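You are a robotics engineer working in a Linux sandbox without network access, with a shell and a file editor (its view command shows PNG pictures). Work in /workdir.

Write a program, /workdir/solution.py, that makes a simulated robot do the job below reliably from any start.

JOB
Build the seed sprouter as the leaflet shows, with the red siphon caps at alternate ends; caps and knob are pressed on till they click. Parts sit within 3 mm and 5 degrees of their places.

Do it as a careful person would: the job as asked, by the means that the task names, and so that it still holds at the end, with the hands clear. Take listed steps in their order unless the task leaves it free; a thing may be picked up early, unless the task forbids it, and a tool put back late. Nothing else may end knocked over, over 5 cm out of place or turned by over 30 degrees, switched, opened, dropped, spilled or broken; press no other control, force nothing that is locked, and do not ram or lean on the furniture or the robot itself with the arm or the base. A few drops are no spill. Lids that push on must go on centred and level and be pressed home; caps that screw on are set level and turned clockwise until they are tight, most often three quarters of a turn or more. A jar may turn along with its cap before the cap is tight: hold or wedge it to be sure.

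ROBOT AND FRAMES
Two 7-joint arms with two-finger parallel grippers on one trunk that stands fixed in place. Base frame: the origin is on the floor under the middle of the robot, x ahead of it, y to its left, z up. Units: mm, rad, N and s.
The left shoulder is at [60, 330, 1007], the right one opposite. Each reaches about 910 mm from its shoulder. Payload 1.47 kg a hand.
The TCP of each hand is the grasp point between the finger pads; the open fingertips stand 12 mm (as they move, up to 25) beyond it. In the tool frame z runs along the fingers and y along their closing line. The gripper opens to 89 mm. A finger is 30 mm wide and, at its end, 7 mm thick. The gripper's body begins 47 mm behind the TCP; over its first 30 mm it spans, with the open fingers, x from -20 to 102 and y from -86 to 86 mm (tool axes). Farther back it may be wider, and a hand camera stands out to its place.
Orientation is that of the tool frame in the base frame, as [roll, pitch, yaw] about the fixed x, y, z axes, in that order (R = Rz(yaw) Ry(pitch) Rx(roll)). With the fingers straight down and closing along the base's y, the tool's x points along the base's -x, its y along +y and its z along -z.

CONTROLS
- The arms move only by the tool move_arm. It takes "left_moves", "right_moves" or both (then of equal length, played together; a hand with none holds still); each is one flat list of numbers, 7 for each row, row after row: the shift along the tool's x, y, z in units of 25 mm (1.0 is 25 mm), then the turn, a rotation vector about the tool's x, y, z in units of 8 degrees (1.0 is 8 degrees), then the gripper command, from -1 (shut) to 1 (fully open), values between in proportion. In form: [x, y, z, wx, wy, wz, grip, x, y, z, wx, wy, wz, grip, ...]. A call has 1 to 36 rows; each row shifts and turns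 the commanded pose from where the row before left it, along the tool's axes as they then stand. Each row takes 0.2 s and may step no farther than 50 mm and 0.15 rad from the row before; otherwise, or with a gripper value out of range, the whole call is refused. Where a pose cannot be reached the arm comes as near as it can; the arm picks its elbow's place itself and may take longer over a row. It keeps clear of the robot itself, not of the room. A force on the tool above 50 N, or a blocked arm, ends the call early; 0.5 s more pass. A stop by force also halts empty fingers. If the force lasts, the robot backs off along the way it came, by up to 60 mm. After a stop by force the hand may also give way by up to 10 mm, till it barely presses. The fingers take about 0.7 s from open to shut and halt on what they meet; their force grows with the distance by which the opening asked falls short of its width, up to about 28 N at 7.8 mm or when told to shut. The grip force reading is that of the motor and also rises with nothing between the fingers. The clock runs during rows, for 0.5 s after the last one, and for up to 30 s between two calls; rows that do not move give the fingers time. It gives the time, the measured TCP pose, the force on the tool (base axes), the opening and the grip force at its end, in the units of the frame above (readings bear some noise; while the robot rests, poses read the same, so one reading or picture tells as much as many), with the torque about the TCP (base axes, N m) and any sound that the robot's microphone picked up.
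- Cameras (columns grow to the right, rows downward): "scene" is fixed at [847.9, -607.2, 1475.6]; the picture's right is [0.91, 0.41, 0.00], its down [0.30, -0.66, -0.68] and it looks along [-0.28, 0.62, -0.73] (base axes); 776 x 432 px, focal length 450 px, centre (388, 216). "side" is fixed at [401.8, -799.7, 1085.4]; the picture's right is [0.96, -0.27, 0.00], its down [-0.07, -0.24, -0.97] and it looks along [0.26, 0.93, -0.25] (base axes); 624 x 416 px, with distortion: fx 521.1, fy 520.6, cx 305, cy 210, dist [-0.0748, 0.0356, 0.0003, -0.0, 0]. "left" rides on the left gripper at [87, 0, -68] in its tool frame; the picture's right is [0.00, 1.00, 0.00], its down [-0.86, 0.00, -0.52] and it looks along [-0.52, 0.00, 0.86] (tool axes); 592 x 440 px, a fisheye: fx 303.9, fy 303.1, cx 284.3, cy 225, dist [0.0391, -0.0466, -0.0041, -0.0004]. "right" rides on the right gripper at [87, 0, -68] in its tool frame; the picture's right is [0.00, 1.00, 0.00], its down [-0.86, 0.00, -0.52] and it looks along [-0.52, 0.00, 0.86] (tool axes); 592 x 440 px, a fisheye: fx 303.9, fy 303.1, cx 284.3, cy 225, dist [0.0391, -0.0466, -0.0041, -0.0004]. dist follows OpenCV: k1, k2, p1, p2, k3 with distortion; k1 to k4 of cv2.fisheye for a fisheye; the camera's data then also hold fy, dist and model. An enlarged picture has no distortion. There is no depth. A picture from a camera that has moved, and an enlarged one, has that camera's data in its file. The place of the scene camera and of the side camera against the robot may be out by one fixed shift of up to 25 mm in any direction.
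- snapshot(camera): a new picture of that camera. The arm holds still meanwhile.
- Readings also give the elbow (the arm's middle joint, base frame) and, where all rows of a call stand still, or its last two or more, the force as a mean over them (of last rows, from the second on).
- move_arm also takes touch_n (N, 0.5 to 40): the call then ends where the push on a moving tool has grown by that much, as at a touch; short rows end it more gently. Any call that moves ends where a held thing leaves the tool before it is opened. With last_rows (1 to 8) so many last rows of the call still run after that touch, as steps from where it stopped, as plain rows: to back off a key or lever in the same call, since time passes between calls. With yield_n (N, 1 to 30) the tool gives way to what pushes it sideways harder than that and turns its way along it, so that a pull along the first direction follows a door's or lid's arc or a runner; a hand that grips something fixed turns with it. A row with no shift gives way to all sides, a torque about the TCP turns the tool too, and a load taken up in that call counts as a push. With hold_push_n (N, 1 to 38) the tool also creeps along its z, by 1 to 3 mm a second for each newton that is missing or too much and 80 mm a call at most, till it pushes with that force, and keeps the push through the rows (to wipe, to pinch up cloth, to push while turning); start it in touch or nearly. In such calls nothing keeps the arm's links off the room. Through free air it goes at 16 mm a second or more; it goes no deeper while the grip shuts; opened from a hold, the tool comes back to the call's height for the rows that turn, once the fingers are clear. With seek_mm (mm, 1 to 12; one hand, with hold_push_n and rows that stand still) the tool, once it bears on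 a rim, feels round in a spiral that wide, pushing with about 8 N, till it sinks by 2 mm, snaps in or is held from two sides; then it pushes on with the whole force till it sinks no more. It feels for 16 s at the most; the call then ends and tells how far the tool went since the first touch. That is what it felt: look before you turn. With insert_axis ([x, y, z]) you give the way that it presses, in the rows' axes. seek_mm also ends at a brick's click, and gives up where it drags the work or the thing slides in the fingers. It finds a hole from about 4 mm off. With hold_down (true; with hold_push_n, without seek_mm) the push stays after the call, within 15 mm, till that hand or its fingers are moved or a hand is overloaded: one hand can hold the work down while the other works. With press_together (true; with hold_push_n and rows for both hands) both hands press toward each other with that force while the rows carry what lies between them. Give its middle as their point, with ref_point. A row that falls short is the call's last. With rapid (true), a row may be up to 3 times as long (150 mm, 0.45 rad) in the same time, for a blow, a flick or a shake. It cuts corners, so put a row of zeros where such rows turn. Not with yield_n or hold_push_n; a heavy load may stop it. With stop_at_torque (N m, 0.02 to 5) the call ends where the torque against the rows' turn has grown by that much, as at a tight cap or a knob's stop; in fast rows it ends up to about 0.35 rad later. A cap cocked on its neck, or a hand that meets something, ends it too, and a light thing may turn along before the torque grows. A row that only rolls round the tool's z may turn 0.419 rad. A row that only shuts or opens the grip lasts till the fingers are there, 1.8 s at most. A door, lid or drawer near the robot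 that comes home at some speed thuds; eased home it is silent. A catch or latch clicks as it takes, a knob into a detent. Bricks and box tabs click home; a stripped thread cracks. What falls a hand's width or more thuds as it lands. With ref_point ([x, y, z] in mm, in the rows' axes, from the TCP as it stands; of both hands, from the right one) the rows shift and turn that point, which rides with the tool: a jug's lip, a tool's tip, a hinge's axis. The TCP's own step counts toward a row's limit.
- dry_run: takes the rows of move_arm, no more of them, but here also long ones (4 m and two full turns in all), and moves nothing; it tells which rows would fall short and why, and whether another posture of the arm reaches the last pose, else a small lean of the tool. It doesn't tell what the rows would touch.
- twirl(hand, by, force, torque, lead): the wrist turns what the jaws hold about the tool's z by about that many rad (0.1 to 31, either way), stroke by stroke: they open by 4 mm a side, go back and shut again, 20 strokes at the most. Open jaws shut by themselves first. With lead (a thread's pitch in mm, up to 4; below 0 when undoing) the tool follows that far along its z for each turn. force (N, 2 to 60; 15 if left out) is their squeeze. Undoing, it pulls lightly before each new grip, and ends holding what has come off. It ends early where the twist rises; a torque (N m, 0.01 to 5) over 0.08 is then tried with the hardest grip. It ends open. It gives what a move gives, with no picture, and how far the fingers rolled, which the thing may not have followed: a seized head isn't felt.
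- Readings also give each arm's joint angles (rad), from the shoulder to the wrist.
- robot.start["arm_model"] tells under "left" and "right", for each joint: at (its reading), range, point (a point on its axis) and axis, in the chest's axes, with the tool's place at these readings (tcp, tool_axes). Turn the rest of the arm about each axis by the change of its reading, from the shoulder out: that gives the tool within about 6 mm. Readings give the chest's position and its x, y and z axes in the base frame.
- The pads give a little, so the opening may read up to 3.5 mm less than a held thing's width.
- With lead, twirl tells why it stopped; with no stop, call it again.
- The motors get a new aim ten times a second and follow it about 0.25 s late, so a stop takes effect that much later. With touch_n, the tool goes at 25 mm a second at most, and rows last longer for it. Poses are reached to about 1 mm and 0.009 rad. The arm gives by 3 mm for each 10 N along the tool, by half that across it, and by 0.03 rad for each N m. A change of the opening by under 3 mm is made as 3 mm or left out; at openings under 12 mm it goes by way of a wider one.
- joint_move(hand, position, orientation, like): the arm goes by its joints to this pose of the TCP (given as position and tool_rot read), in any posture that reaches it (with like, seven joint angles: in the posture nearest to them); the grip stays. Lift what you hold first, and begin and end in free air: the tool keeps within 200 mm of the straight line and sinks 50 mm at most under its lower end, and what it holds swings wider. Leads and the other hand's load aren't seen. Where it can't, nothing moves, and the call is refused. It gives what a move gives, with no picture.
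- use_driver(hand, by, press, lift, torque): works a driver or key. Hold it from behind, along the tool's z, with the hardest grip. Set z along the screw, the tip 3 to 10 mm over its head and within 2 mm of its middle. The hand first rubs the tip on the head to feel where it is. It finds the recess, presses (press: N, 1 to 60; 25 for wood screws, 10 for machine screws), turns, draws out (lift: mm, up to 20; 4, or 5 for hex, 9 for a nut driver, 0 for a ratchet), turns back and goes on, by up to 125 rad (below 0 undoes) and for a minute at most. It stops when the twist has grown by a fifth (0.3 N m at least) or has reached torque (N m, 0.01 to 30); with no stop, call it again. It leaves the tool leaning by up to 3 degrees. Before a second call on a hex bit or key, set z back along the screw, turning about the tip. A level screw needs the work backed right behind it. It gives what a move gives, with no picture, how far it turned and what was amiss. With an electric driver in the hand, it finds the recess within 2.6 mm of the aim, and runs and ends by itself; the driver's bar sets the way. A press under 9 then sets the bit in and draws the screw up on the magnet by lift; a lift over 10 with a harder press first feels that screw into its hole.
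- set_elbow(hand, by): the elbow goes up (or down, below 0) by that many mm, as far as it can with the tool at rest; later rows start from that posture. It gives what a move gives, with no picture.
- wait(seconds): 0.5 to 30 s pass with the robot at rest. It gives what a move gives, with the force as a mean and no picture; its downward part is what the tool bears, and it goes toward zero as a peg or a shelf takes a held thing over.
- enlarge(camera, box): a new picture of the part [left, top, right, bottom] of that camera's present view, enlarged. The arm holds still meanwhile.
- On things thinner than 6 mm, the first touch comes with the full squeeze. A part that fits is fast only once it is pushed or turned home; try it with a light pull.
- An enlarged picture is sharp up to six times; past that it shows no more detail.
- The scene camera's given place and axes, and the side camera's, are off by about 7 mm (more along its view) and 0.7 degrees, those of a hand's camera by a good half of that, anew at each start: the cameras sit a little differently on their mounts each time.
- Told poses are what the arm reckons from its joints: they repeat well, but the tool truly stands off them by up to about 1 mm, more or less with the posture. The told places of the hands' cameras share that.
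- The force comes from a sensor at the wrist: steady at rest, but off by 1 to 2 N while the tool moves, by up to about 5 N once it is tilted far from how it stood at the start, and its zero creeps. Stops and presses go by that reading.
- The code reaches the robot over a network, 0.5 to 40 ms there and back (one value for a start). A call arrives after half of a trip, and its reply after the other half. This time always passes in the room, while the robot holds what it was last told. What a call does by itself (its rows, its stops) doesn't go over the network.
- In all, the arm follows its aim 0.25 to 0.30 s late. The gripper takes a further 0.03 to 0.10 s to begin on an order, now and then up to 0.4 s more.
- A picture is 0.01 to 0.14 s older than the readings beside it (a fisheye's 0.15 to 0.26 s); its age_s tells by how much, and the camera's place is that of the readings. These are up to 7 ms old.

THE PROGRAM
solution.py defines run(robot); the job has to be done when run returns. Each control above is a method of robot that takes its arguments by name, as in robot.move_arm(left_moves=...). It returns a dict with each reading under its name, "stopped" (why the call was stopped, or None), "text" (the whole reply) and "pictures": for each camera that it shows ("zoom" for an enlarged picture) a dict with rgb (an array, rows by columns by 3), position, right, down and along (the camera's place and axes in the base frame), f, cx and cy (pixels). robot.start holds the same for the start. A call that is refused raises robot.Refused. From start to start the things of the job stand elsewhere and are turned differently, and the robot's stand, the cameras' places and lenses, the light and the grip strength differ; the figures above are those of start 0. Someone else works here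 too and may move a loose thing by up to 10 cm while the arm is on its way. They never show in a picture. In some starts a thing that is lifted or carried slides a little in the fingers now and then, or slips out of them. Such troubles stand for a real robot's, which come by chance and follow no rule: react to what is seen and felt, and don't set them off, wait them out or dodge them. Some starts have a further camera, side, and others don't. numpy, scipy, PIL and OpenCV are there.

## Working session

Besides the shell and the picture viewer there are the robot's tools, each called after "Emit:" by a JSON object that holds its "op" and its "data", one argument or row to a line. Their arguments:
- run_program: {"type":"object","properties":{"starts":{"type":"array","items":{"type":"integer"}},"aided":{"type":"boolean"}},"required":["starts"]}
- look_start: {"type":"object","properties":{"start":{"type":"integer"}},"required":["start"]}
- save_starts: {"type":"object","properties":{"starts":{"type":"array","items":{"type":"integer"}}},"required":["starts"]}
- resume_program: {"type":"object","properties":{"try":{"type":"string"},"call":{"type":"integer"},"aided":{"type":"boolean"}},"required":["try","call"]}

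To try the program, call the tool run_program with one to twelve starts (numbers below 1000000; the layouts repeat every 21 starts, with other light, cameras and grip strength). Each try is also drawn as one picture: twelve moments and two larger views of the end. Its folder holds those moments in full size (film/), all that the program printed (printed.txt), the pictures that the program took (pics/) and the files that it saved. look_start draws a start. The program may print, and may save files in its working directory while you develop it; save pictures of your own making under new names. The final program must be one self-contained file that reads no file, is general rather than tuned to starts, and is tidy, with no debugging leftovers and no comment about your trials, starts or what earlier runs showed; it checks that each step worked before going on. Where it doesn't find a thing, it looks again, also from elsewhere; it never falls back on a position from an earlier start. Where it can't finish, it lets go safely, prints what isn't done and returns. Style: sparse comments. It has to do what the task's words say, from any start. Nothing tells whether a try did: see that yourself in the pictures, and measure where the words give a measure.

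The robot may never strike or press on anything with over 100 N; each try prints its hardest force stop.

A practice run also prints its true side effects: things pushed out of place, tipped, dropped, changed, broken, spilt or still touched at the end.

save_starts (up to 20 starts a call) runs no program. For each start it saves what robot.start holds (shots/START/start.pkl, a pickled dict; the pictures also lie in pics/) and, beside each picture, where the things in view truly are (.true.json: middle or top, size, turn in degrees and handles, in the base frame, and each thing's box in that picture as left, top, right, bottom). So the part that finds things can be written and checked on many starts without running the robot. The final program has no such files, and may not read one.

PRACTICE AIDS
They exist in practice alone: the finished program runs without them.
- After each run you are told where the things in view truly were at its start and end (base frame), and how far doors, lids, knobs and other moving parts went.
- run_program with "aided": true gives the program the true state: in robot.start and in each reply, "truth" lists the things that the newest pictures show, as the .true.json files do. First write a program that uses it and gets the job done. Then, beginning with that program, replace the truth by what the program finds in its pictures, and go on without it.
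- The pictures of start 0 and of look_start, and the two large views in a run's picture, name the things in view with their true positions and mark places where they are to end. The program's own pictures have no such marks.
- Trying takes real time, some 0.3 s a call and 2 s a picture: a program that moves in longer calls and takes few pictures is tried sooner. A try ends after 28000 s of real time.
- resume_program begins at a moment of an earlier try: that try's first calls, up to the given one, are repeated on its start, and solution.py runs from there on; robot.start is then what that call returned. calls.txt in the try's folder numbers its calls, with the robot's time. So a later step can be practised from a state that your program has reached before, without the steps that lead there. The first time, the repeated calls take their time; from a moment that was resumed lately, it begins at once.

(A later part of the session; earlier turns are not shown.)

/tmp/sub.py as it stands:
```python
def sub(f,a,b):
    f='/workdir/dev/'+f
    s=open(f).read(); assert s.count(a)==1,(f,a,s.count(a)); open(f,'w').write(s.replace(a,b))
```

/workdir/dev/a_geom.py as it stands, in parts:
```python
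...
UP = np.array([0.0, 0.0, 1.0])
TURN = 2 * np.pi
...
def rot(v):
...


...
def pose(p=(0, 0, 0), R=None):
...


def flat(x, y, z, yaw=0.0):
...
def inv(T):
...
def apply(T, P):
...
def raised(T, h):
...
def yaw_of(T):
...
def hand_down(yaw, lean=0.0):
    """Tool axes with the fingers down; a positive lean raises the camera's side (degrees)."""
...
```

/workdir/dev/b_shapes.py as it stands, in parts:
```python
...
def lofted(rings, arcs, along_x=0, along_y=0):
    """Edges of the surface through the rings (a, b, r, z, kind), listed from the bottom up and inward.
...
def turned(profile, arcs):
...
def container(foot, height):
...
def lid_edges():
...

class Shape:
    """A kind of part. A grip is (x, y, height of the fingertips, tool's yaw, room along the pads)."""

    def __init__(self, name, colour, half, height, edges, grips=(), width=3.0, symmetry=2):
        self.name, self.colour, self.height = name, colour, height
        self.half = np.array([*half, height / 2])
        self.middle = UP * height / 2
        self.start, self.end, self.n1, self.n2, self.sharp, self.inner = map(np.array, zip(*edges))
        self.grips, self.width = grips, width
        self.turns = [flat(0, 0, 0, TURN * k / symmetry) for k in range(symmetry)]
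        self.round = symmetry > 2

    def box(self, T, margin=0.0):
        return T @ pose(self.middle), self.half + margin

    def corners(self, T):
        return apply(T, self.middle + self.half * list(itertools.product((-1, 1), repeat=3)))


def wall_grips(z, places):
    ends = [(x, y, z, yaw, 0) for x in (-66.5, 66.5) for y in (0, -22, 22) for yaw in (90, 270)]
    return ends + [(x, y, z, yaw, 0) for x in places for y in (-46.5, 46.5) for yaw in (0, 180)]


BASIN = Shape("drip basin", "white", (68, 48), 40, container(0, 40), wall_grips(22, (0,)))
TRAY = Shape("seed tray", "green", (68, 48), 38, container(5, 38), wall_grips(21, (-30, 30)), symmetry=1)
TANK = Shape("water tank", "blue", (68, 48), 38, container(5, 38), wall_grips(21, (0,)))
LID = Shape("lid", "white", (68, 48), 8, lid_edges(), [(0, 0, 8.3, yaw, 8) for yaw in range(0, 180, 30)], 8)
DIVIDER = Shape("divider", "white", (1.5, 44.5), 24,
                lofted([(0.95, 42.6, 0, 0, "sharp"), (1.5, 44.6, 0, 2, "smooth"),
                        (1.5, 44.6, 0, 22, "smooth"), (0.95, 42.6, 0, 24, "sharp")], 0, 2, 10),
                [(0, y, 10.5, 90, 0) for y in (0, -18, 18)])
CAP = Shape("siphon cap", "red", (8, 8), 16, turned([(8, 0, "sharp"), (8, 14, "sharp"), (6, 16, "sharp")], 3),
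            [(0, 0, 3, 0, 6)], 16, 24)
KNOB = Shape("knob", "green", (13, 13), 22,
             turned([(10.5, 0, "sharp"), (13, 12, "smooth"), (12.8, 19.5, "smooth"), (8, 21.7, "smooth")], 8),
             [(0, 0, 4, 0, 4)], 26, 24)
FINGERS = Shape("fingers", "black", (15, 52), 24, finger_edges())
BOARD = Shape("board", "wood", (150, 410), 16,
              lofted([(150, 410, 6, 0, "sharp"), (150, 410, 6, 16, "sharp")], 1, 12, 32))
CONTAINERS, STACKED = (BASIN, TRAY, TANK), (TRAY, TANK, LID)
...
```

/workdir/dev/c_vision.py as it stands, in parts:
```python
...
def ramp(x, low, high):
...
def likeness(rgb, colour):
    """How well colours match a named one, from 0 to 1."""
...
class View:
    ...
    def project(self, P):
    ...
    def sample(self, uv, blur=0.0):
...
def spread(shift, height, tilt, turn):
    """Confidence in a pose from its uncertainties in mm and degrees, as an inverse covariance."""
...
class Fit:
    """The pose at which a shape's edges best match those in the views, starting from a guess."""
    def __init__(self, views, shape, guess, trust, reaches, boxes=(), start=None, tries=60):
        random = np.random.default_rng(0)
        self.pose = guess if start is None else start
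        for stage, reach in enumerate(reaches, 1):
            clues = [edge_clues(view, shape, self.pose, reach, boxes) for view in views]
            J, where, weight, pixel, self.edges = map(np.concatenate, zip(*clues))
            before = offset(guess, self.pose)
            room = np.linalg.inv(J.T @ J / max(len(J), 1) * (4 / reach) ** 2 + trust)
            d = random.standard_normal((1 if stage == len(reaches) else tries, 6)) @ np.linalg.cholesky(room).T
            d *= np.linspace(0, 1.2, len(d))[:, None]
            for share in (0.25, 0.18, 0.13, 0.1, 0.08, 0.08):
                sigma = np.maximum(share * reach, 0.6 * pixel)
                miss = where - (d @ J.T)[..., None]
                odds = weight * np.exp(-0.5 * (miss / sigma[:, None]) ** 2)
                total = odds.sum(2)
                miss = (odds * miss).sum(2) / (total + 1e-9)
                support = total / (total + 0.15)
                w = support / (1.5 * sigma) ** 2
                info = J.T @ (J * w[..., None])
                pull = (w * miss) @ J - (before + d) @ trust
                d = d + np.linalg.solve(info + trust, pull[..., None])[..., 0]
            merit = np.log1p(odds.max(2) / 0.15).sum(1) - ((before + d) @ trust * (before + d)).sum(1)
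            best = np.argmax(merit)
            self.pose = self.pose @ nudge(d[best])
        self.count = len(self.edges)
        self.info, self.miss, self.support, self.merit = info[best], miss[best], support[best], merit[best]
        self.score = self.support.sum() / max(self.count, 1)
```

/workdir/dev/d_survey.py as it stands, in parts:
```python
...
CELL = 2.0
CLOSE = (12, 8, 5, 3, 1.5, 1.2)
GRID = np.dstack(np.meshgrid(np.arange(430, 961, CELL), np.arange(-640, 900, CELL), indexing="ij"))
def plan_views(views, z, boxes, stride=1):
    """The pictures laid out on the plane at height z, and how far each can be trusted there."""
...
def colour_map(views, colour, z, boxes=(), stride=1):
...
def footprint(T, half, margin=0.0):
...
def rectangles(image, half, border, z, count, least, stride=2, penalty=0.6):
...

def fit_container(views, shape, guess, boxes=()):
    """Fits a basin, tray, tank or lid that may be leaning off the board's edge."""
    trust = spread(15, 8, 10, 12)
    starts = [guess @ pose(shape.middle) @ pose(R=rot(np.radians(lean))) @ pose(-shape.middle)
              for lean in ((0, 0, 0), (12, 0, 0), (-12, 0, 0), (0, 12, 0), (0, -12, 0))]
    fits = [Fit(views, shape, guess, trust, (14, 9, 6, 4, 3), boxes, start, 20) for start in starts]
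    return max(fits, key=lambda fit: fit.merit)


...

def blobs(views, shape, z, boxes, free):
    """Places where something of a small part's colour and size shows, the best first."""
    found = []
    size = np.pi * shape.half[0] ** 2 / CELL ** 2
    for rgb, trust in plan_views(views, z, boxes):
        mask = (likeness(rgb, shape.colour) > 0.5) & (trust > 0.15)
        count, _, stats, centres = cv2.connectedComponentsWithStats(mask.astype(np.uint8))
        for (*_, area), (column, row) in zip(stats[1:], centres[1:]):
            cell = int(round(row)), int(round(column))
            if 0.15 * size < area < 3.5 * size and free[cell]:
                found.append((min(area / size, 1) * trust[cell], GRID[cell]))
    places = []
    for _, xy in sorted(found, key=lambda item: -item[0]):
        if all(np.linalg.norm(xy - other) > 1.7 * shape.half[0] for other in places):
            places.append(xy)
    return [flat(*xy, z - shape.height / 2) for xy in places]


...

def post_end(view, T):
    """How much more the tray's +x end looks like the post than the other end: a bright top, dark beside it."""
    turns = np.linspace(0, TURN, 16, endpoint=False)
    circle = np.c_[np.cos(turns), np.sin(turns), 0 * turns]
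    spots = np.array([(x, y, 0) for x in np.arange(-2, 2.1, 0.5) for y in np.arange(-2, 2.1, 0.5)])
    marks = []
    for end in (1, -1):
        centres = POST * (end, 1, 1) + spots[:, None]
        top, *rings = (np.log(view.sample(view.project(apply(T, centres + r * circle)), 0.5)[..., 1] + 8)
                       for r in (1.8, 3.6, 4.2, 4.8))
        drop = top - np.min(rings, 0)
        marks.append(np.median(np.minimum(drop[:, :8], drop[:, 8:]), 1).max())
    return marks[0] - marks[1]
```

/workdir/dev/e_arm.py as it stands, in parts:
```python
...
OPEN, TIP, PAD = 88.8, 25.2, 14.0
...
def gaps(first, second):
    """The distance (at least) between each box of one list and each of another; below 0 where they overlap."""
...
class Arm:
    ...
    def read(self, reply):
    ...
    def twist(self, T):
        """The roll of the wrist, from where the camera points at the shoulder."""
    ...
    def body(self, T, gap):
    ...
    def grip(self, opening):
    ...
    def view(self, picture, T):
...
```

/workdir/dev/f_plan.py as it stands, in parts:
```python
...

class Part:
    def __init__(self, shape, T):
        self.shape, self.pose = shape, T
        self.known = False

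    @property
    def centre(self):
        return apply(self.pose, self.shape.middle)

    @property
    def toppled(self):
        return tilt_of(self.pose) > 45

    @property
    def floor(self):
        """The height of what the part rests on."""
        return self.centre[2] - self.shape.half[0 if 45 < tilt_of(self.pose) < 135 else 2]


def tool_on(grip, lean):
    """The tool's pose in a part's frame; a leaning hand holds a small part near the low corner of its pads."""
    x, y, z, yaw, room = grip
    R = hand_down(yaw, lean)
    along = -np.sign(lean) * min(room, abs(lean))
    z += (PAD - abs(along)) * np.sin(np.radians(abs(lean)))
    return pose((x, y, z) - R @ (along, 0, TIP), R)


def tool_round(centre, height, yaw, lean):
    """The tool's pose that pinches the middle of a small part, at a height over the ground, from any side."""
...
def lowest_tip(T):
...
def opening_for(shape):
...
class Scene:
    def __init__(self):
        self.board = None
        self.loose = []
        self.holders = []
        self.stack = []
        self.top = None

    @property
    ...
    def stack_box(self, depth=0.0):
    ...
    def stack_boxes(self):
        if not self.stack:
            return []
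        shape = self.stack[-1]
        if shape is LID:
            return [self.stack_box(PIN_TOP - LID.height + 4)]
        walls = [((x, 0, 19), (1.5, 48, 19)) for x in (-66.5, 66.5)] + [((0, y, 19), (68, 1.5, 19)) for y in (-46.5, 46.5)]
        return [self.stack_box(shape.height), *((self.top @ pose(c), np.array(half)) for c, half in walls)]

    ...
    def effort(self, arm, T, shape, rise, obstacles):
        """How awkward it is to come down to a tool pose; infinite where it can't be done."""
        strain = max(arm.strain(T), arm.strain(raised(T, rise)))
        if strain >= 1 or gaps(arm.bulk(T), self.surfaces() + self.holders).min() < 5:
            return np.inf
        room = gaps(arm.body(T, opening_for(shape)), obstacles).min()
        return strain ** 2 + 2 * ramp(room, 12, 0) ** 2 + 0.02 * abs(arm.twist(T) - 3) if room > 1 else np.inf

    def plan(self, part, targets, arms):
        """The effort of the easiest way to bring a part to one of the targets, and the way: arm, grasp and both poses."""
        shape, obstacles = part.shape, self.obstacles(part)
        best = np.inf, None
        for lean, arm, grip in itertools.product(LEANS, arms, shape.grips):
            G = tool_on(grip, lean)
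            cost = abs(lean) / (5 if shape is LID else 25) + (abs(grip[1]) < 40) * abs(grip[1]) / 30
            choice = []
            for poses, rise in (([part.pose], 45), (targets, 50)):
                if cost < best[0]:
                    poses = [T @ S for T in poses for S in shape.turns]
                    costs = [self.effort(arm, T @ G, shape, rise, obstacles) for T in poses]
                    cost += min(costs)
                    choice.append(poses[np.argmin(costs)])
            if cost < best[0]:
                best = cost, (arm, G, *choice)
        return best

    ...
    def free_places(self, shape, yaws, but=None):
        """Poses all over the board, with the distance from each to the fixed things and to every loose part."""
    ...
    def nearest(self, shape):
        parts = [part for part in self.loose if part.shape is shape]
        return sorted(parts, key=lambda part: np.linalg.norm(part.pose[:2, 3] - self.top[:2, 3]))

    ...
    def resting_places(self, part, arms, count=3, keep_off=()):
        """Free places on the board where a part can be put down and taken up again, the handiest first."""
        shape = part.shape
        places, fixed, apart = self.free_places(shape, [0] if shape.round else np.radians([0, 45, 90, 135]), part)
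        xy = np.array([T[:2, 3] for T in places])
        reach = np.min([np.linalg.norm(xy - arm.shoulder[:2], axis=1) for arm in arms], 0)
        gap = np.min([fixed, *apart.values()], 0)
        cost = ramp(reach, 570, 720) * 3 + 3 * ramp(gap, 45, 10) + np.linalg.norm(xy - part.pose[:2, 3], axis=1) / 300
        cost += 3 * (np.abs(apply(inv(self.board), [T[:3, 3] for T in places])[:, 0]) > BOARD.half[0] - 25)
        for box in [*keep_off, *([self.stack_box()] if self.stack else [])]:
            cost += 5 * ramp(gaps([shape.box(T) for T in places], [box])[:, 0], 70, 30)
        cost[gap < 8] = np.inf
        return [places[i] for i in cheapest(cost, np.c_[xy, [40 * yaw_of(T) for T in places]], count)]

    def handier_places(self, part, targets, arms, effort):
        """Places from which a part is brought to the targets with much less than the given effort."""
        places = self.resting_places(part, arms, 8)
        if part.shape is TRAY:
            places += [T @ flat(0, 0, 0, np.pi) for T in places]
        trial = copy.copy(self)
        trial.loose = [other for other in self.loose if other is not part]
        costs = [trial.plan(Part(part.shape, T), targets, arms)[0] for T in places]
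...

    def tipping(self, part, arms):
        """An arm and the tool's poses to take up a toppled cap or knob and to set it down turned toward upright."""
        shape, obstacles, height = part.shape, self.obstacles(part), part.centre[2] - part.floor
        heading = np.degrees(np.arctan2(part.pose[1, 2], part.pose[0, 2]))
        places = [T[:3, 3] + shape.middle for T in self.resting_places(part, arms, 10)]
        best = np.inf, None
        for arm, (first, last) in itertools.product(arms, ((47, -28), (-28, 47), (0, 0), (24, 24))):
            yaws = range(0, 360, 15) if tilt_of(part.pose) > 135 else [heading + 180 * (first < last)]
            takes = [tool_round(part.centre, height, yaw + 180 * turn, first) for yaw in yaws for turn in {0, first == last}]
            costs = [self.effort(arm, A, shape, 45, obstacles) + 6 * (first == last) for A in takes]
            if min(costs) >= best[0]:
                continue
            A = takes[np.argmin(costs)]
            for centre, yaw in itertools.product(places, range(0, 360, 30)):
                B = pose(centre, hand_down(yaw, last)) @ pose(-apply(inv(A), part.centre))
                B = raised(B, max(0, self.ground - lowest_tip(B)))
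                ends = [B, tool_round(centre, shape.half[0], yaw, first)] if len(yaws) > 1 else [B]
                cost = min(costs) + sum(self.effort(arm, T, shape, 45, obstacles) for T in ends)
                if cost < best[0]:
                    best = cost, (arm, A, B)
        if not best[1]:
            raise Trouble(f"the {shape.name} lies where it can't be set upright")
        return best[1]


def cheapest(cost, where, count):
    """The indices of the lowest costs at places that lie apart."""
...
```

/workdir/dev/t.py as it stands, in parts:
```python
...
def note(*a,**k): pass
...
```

View /tmp/m.png

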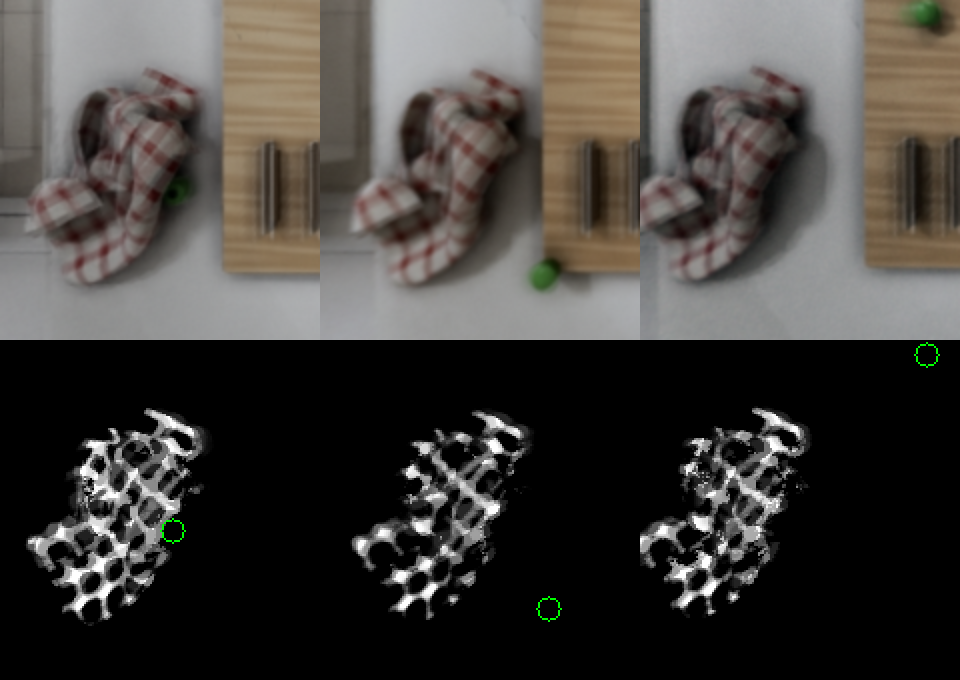

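```bash
cd /workdir/dev; cp -r /workdir/dev /tmp/dev_bak1; python3 - <<'E'
exec(open('/tmp/sub.py').read())
s=open('b_shapes.py').read()
a=s.index('class Shape:'); b=s.index('FINGERS = Shape')
s=s[:a]+'''class Shape:
    """A kind of part, lying one way up. Its grips are (x, y, fingertips' height, tool's yaw, room on the pads, cost)."""

    def __init__(self, name, colour, half, height, edges, grips=(), width=3.0, symmetry=2):
        self.name, self.colour, self.height = name, colour, height
        self.half = np.array([*half, height / 2])
        self.middle = UP * height / 2
        self.start, self.end, self.n1, self.n2, self.sharp, self.inner = map(np.array, zip(*edges))
        self.grips, self.width = grips, width
        self.turns = [flat(0, 0, 0, TURN * k / symmetry) for k in range(symmetry)]
        self.round = max(half) < 20
        self.kind, self.frame, self.ways = self, np.eye(4), [self]

    def toppled(self, degrees, grips, width, symmetry):
        """Adds the way the part lies when it is tipped about its y axis."""
        R = rot((0, np.radians(degrees), 0))
        low, high = (self.start @ R.T).min(0), (self.start @ R.T).max(0)
        frame = pose(-np.r_[(low + high)[:2] / 2, low[2]], R)
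        edges = zip(apply(frame, self.start), apply(frame, self.end), self.n1 @ R.T, self.n2 @ R.T, self.sharp, self.inner)
        shape = Shape(self.name, self.colour, (high - low)[:2] / 2, (high - low)[2], edges, grips, width, symmetry)
        shape.kind, shape.frame = self, frame
        self.ways.append(shape)
        return shape

    def box(self, T, margin=0.0):
        return T @ pose(self.middle), self.half + margin

    def corners(self, T):
        return apply(T, self.middle + self.half * list(itertools.product((-1, 1), repeat=3)))


def wall_grips(z, places):
    ends = [(x, y, z, yaw, 0, abs(y) / 30) for x in (-66.5, 66.5) for y in (0, -22, 22) for yaw in (90, 270)]
    return ends + [(x, y, z, yaw, 0, 0) for x in places for y in (-46.5, 46.5) for yaw in (0, 180)]


def pinches(z, room, yaws=(0,)):
    """Grips on a small part, with the middle of the pads or near one of their sides."""
    return [(d * np.cos(np.radians(yaw)), d * np.sin(np.radians(yaw)), z, yaw, room * (d == 0), abs(d) / 9)
            for d in (0, -9.5, 9.5) for yaw in yaws]


BASIN = Shape("drip basin", "white", (68, 48), 40, container(0, 40), wall_grips(22, (0,)))
TRAY = Shape("seed tray", "green", (68, 48), 38, container(5, 38), wall_grips(21, (-30, 30)), symmetry=1)
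TANK = Shape("water tank", "blue", (68, 48), 38, container(5, 38), wall_grips(21, (0,)))
LID = Shape("lid", "white", (68, 48), 8, lid_edges(), [(0, 0, 8.3, yaw, 8, 0) for yaw in range(0, 180, 30)], 8)
DIVIDER = Shape("divider", "white", (1.5, 44.5), 24,
                lofted([(0.95, 42.6, 0, 0, "sharp"), (1.5, 44.6, 0, 2, "smooth"),
                        (1.5, 44.6, 0, 22, "smooth"), (0.95, 42.6, 0, 24, "sharp")], 0, 2, 10),
                [(0, y, 10.5, 90, 0, abs(y) / 30) for y in (0, -18, 18)])
CAP = Shape("siphon cap", "red", (8, 8), 16, turned([(8, 0, "sharp"), (8, 14, "sharp"), (6, 16, "sharp")], 3),
            pinches(3, 6), 16, 24)
KNOB = Shape("knob", "green", (13, 13), 22,
             turned([(10.8, 0, "sharp"), (12.8, 11, "smooth"), (13, 17.7, "smooth"), (12, 19.5, "smooth"),
                     (5.4, 21.8, "smooth")], 8), pinches(4, 4), 26, 24)
CAP.toppled(180, pinches(3, 6), 16, 24)
CAP.toppled(90, pinches(1.5, 4, (0, 90, 180, 270)), 16, 1)
KNOB.toppled(180, pinches(3, 4), 26, 24)
KNOB.toppled(80, pinches(4, 4, (0, 180)), 26, 1)
FLAT_DIVIDER = DIVIDER.toppled(90, [(0, y, 0.2, 90, 0, 0) for y in (-28, 28)], 24, 2)
'''+s[b:]
open('b_shapes.py','w').write(s)

s=open('d_survey.py').read()
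a=s.index('def blobs('); b=s.index('def post_end(')
s=s[:a]+'''def find_cloth(views, board):
    """The cells off the board that a checked cloth covers."""
    checks = (colour_map(views, "pink", board[2, 3] + 20) > 0.4) & ~footprint(board, BOARD.half, 10)
    checks &= cv2.blur(checks.astype(np.float32), (35, 35)) > 0.12
    return cv2.morphologyEx(checks.astype(np.uint8), cv2.MORPH_CLOSE, cv2.getStructuringElement(cv2.MORPH_ELLIPSE, (19, 19))) > 0


def blobs(views, shape, z, boxes, free):
    """Places where something of a small part's colour and size shows, the best first."""
    found = []
    size = np.pi * shape.half[0] ** 2 / CELL ** 2
    for rgb, trust in plan_views(views, z + 4, boxes):
        mask = (likeness(rgb, shape.colour) > 0.5) & (trust > 0.15)
        count, _, stats, centres = cv2.connectedComponentsWithStats(mask.astype(np.uint8))
        for (*_, area), (column, row) in zip(stats[1:], centres[1:]):
            cell = int(round(row)), int(round(column))
            if 0.15 * size < area < 3.5 * size and free[cell]:
                found.append((min(area / size, 1) * trust[cell], GRID[cell]))
    places = []
    for _, xy in sorted(found, key=lambda item: -item[0]):
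        if all(np.linalg.norm(xy - other) > 1.7 * shape.half[0] for other in places):
            places.append(xy)
    return [flat(*xy, z + 4 - shape.height / 2) for xy in places]


def seek(views, shape, z, free, boxes, count):
    """Fits of a shape to the things of its colour and size that rest at about a height."""
    if shape.round:
        return [Fit(views, shape, T, spread(8, 10, 1, 1), (10, 8, 4, 3), boxes) for T in blobs(views, shape, z, boxes, free)]
    if shape is DIVIDER:
        guesses = rectangles(colour_map(views, "white", z + 24, boxes) * free, (2.5, 44), 14, z, count + 1, 0.15, 1, 0.8)
        return [Fit(views, shape, T, spread(6, 2, 2, 5), (6, 4, 3), boxes) for T in guesses]
    image = colour_map(views, shape.colour, z + 0.6 * shape.height, boxes) * free
    guesses = rectangles(image, shape.half[:2], min(16, shape.half[0]), z, count + 1, 0.35, 1 + (shape is not FLAT_DIVIDER))
    return [fit_leaning(views, shape, T, boxes) for T in guesses]


def find_parts(views, board, cloth, wanted, stack):
    """Fits of the loose parts on the board and the table, the likeliest of each kind first."""
    z = board[2, 3] + BOARD.height
    boxes = [stack] if stack else []
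    free = ~footprint(board @ pose((BOARD.half[0] + 115, 0, 0)), (100, 200))
    if stack:
        free &= ~footprint(*stack, 6)
    found = []

    def keep(fits, least):
        for fit in sorted(fits, key=lambda fit: -fit.score):
            others = [other for other in found if other.shape.kind is fit.shape.kind]
            apart = all(np.linalg.norm(fit.pose[:2, 3] - other.pose[:2, 3]) > 12 for other in others)
            if fit.score > least and apart and len(others) < wanted[fit.shape.kind] + 3 * (fit.shape.half[0] < 20):
                found.append(fit)

    for shape in (TRAY, TANK):
        keep(seek(views, shape, z, free, boxes, wanted[shape]) if wanted[shape] else [], 0.2)
    white = colour_map(views, "white", z + 12, boxes) * free * footprint(board, BOARD.half, -3)
    keep([max((fit_leaning(views, shape, T, boxes) for shape in (BASIN, LID)), key=lambda fit: fit.score)
          for T in rectangles(white, LID.half[:2], 16, z, 3, 0.3)], 0.3)
    for fit in found:
        boxes.append(fit.shape.box(fit.pose, 4 * (fit.shape is not LID)))
    bare = free & ~np.any([footprint(fit.pose, fit.shape.half, 5) for fit in found], 0)
    open_top = free & ~np.any([footprint(fit.pose, fit.shape.half, 5) for fit in found if fit.shape is not LID], 0)
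    if wanted[DIVIDER]:
        keep([*seek(views, DIVIDER, z, bare & footprint(board, BOARD.half, -25), boxes, wanted[DIVIDER]),
              *seek(views, FLAT_DIVIDER, z, bare & footprint(board, BOARD.half, -3), boxes, 1)], 0.25)
    for shape, region in ((CAP, open_top & ~cloth), (KNOB, open_top)):
        keep(seek(views, shape, z, region, boxes, 1) if wanted[shape] else [], 0.1)
    return found


def fit_round(view, kind, xy, ground, doubt, boxes):
    """Fits a cap or knob that stands upright, stands on its head or lies on its side."""
    upright, inverted, lying = kind.ways
    fits = [Fit([view], shape, flat(*xy, ground), spread(8, doubt, 0.5, 0.5), CLOSE, boxes) for shape in (upright, inverted)]
    turns = np.linspace(0, TURN, 16, endpoint=False)
    circle = np.c_[np.cos(turns), np.sin(turns), 0 * turns]
    hole, rim = (np.median(view.sample(view.project(apply(fits[1].pose, circle * r + UP * kind.height))[None], 1).max(2))
                 for r in (2, 0.55 * kind.half[0] + 2))
    sides = [Fit([view], lying, flat(*xy, ground, yaw), spread(8, doubt, 2, 15), CLOSE, boxes, tries=30) for yaw in turns]
    note("sides", hole / rim, np.array([f.merit for f in fits]), max(f.merit for f in sides))  #dbg
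    if max(fit.merit for fit in sides) > max(fit.merit for fit in fits):
        return max(sides, key=lambda fit: fit.merit)
    return fits[int(hole < 0.65 * rim)]


'''+s[b:]
s=s.replace('def fit_container(','def fit_leaning(').replace('"""Fits a basin, tray, tank or lid that may be leaning off the board\'s edge."""','"""Fits a part that may be leaning off the board\'s edge or on something."""')
open('d_survey.py','w').write(s)
sub('c_vision.py','''        self.pose = guess if start is None else start
''','''        self.shape, self.pose = shape, guess if start is None else start
''')

s=open('f_plan.py').read()
a=s.index('class Part:'); b=s.index('def tool_on(')
s=s[:a]+'''class Part:
    def __init__(self, shape, T):
        self.shape, self.pose = shape, T
        self.known = False


'''+s[b:]
open('f_plan.py','w').write(s)
sub('f_plan.py','x, y, z, yaw, room = grip','x, y, z, yaw, room, _ = grip')
sub('f_plan.py','''        self.holders = []
''','''        self.holders, self.cloth = [], np.zeros((0, 2))
''')
sub('f_plan.py','''        self.stack = []
        self.top = None
''','''        self.stack, self.top = [], None
        self.divided = False
''')
sub('f_plan.py','''        return [self.stack_box(shape.height), *(''','''        walls += [((0, 0, 19.5), (1.5, 45, 12))] * self.divided
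        return [self.stack_box(shape.height), *(''')
sub('f_plan.py','''        room = gaps(arm.body(T, opening_for(shape)), obstacles).min()
        return strain ** 2 + 2 * ramp(room, 12, 0) ** 2 + 0.02 * abs(arm.twist(T) - 3) if room > 1 else np.inf
''','''        room = gaps(arm.body(T, opening_for(shape)), obstacles).min()
        if room < 1:
            return np.inf
        under = np.abs((self.cloth - apply(T, UP * TIP)[:2]) @ rot(UP * yaw_of(T @ pose(R=hand_down(0))))[:2, :2])
        snag = (under < (PAD + 4, opening_for(shape) / 2 + 10)).all(1).sum() / 25
        return strain ** 2 + 2 * ramp(room, 12, 0) ** 2 + 0.02 * abs(arm.twist(T) - 3) + snag
''')
sub('f_plan.py',' + (abs(grip[1]) < 40) * abs(grip[1]) / 30',' + grip[-1]')
sub('f_plan.py','''self.free_places(shape, [0] if shape.round else np.radians([0, 45, 90, 135]), part)''','''self.free_places(shape, np.arange(0, TURN / len(shape.turns) - 0.01, TURN / 8), part)''')
sub('f_plan.py','''        places = self.resting_places(part, arms, 8)
        if part.shape is TRAY:
            places += [T @ flat(0, 0, 0, np.pi) for T in places]
''','''        places = self.resting_places(part, arms, 14)
''')
s=open('f_plan.py').read()
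a=s.index('    def tipping('); b=s.index('def cheapest(')
s=s[:a]+'''    def tipping(self, part, arms):
        """An arm and the tool's poses to take up a toppled cap or knob and to set it down turned toward upright."""
        shape, obstacles = part.shape, self.obstacles(part)
        centre, inverted = apply(part.pose, shape.middle), len(shape.turns) > 1
        places = [T[:3, 3] + shape.middle for T in self.resting_places(Part(shape.kind, part.pose), arms, 8)]
        best = 8, None
        for arm, (first, last) in itertools.product(arms, ((47, -28), (-28, 47))):
            yaws = range(0, 360, 15) if inverted else [np.degrees(yaw_of(part.pose)) + 180 * (first < last)]
            takes = [tool_round(centre, shape.half[2], yaw, first) for yaw in yaws]
            costs = [self.effort(arm, A, shape, 45, obstacles) for A in takes]
            A = takes[np.argmin(costs)]
            for place, yaw in itertools.product(places if min(costs) < best[0] else [], range(0, 360, 30)):
                B = pose(place, hand_down(yaw, last)) @ pose(-apply(inv(A), centre))
                B = raised(B, max(0, self.ground - lowest_tip(B)))
                ends = [B, tool_round(place, shape.half[0], yaw, first)] if inverted else [B]
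                cost = min(costs) + sum(self.effort(arm, T, shape, 45, obstacles) for T in ends)
                if cost < best[0]:
                    best = cost, (arm, A, B)
        return best[1]


'''+s[b:]
s=s.replace('''        parts = [part for part in self.loose if part.shape is shape]
        return sorted''','''        parts = [part for part in self.loose if part.shape.kind is shape]
        return sorted''')
open('f_plan.py','w').write(s)
E
grep -n "part.shape is\|shape is " g_job.py f_plan.py | wc -l
```

```text
16
```

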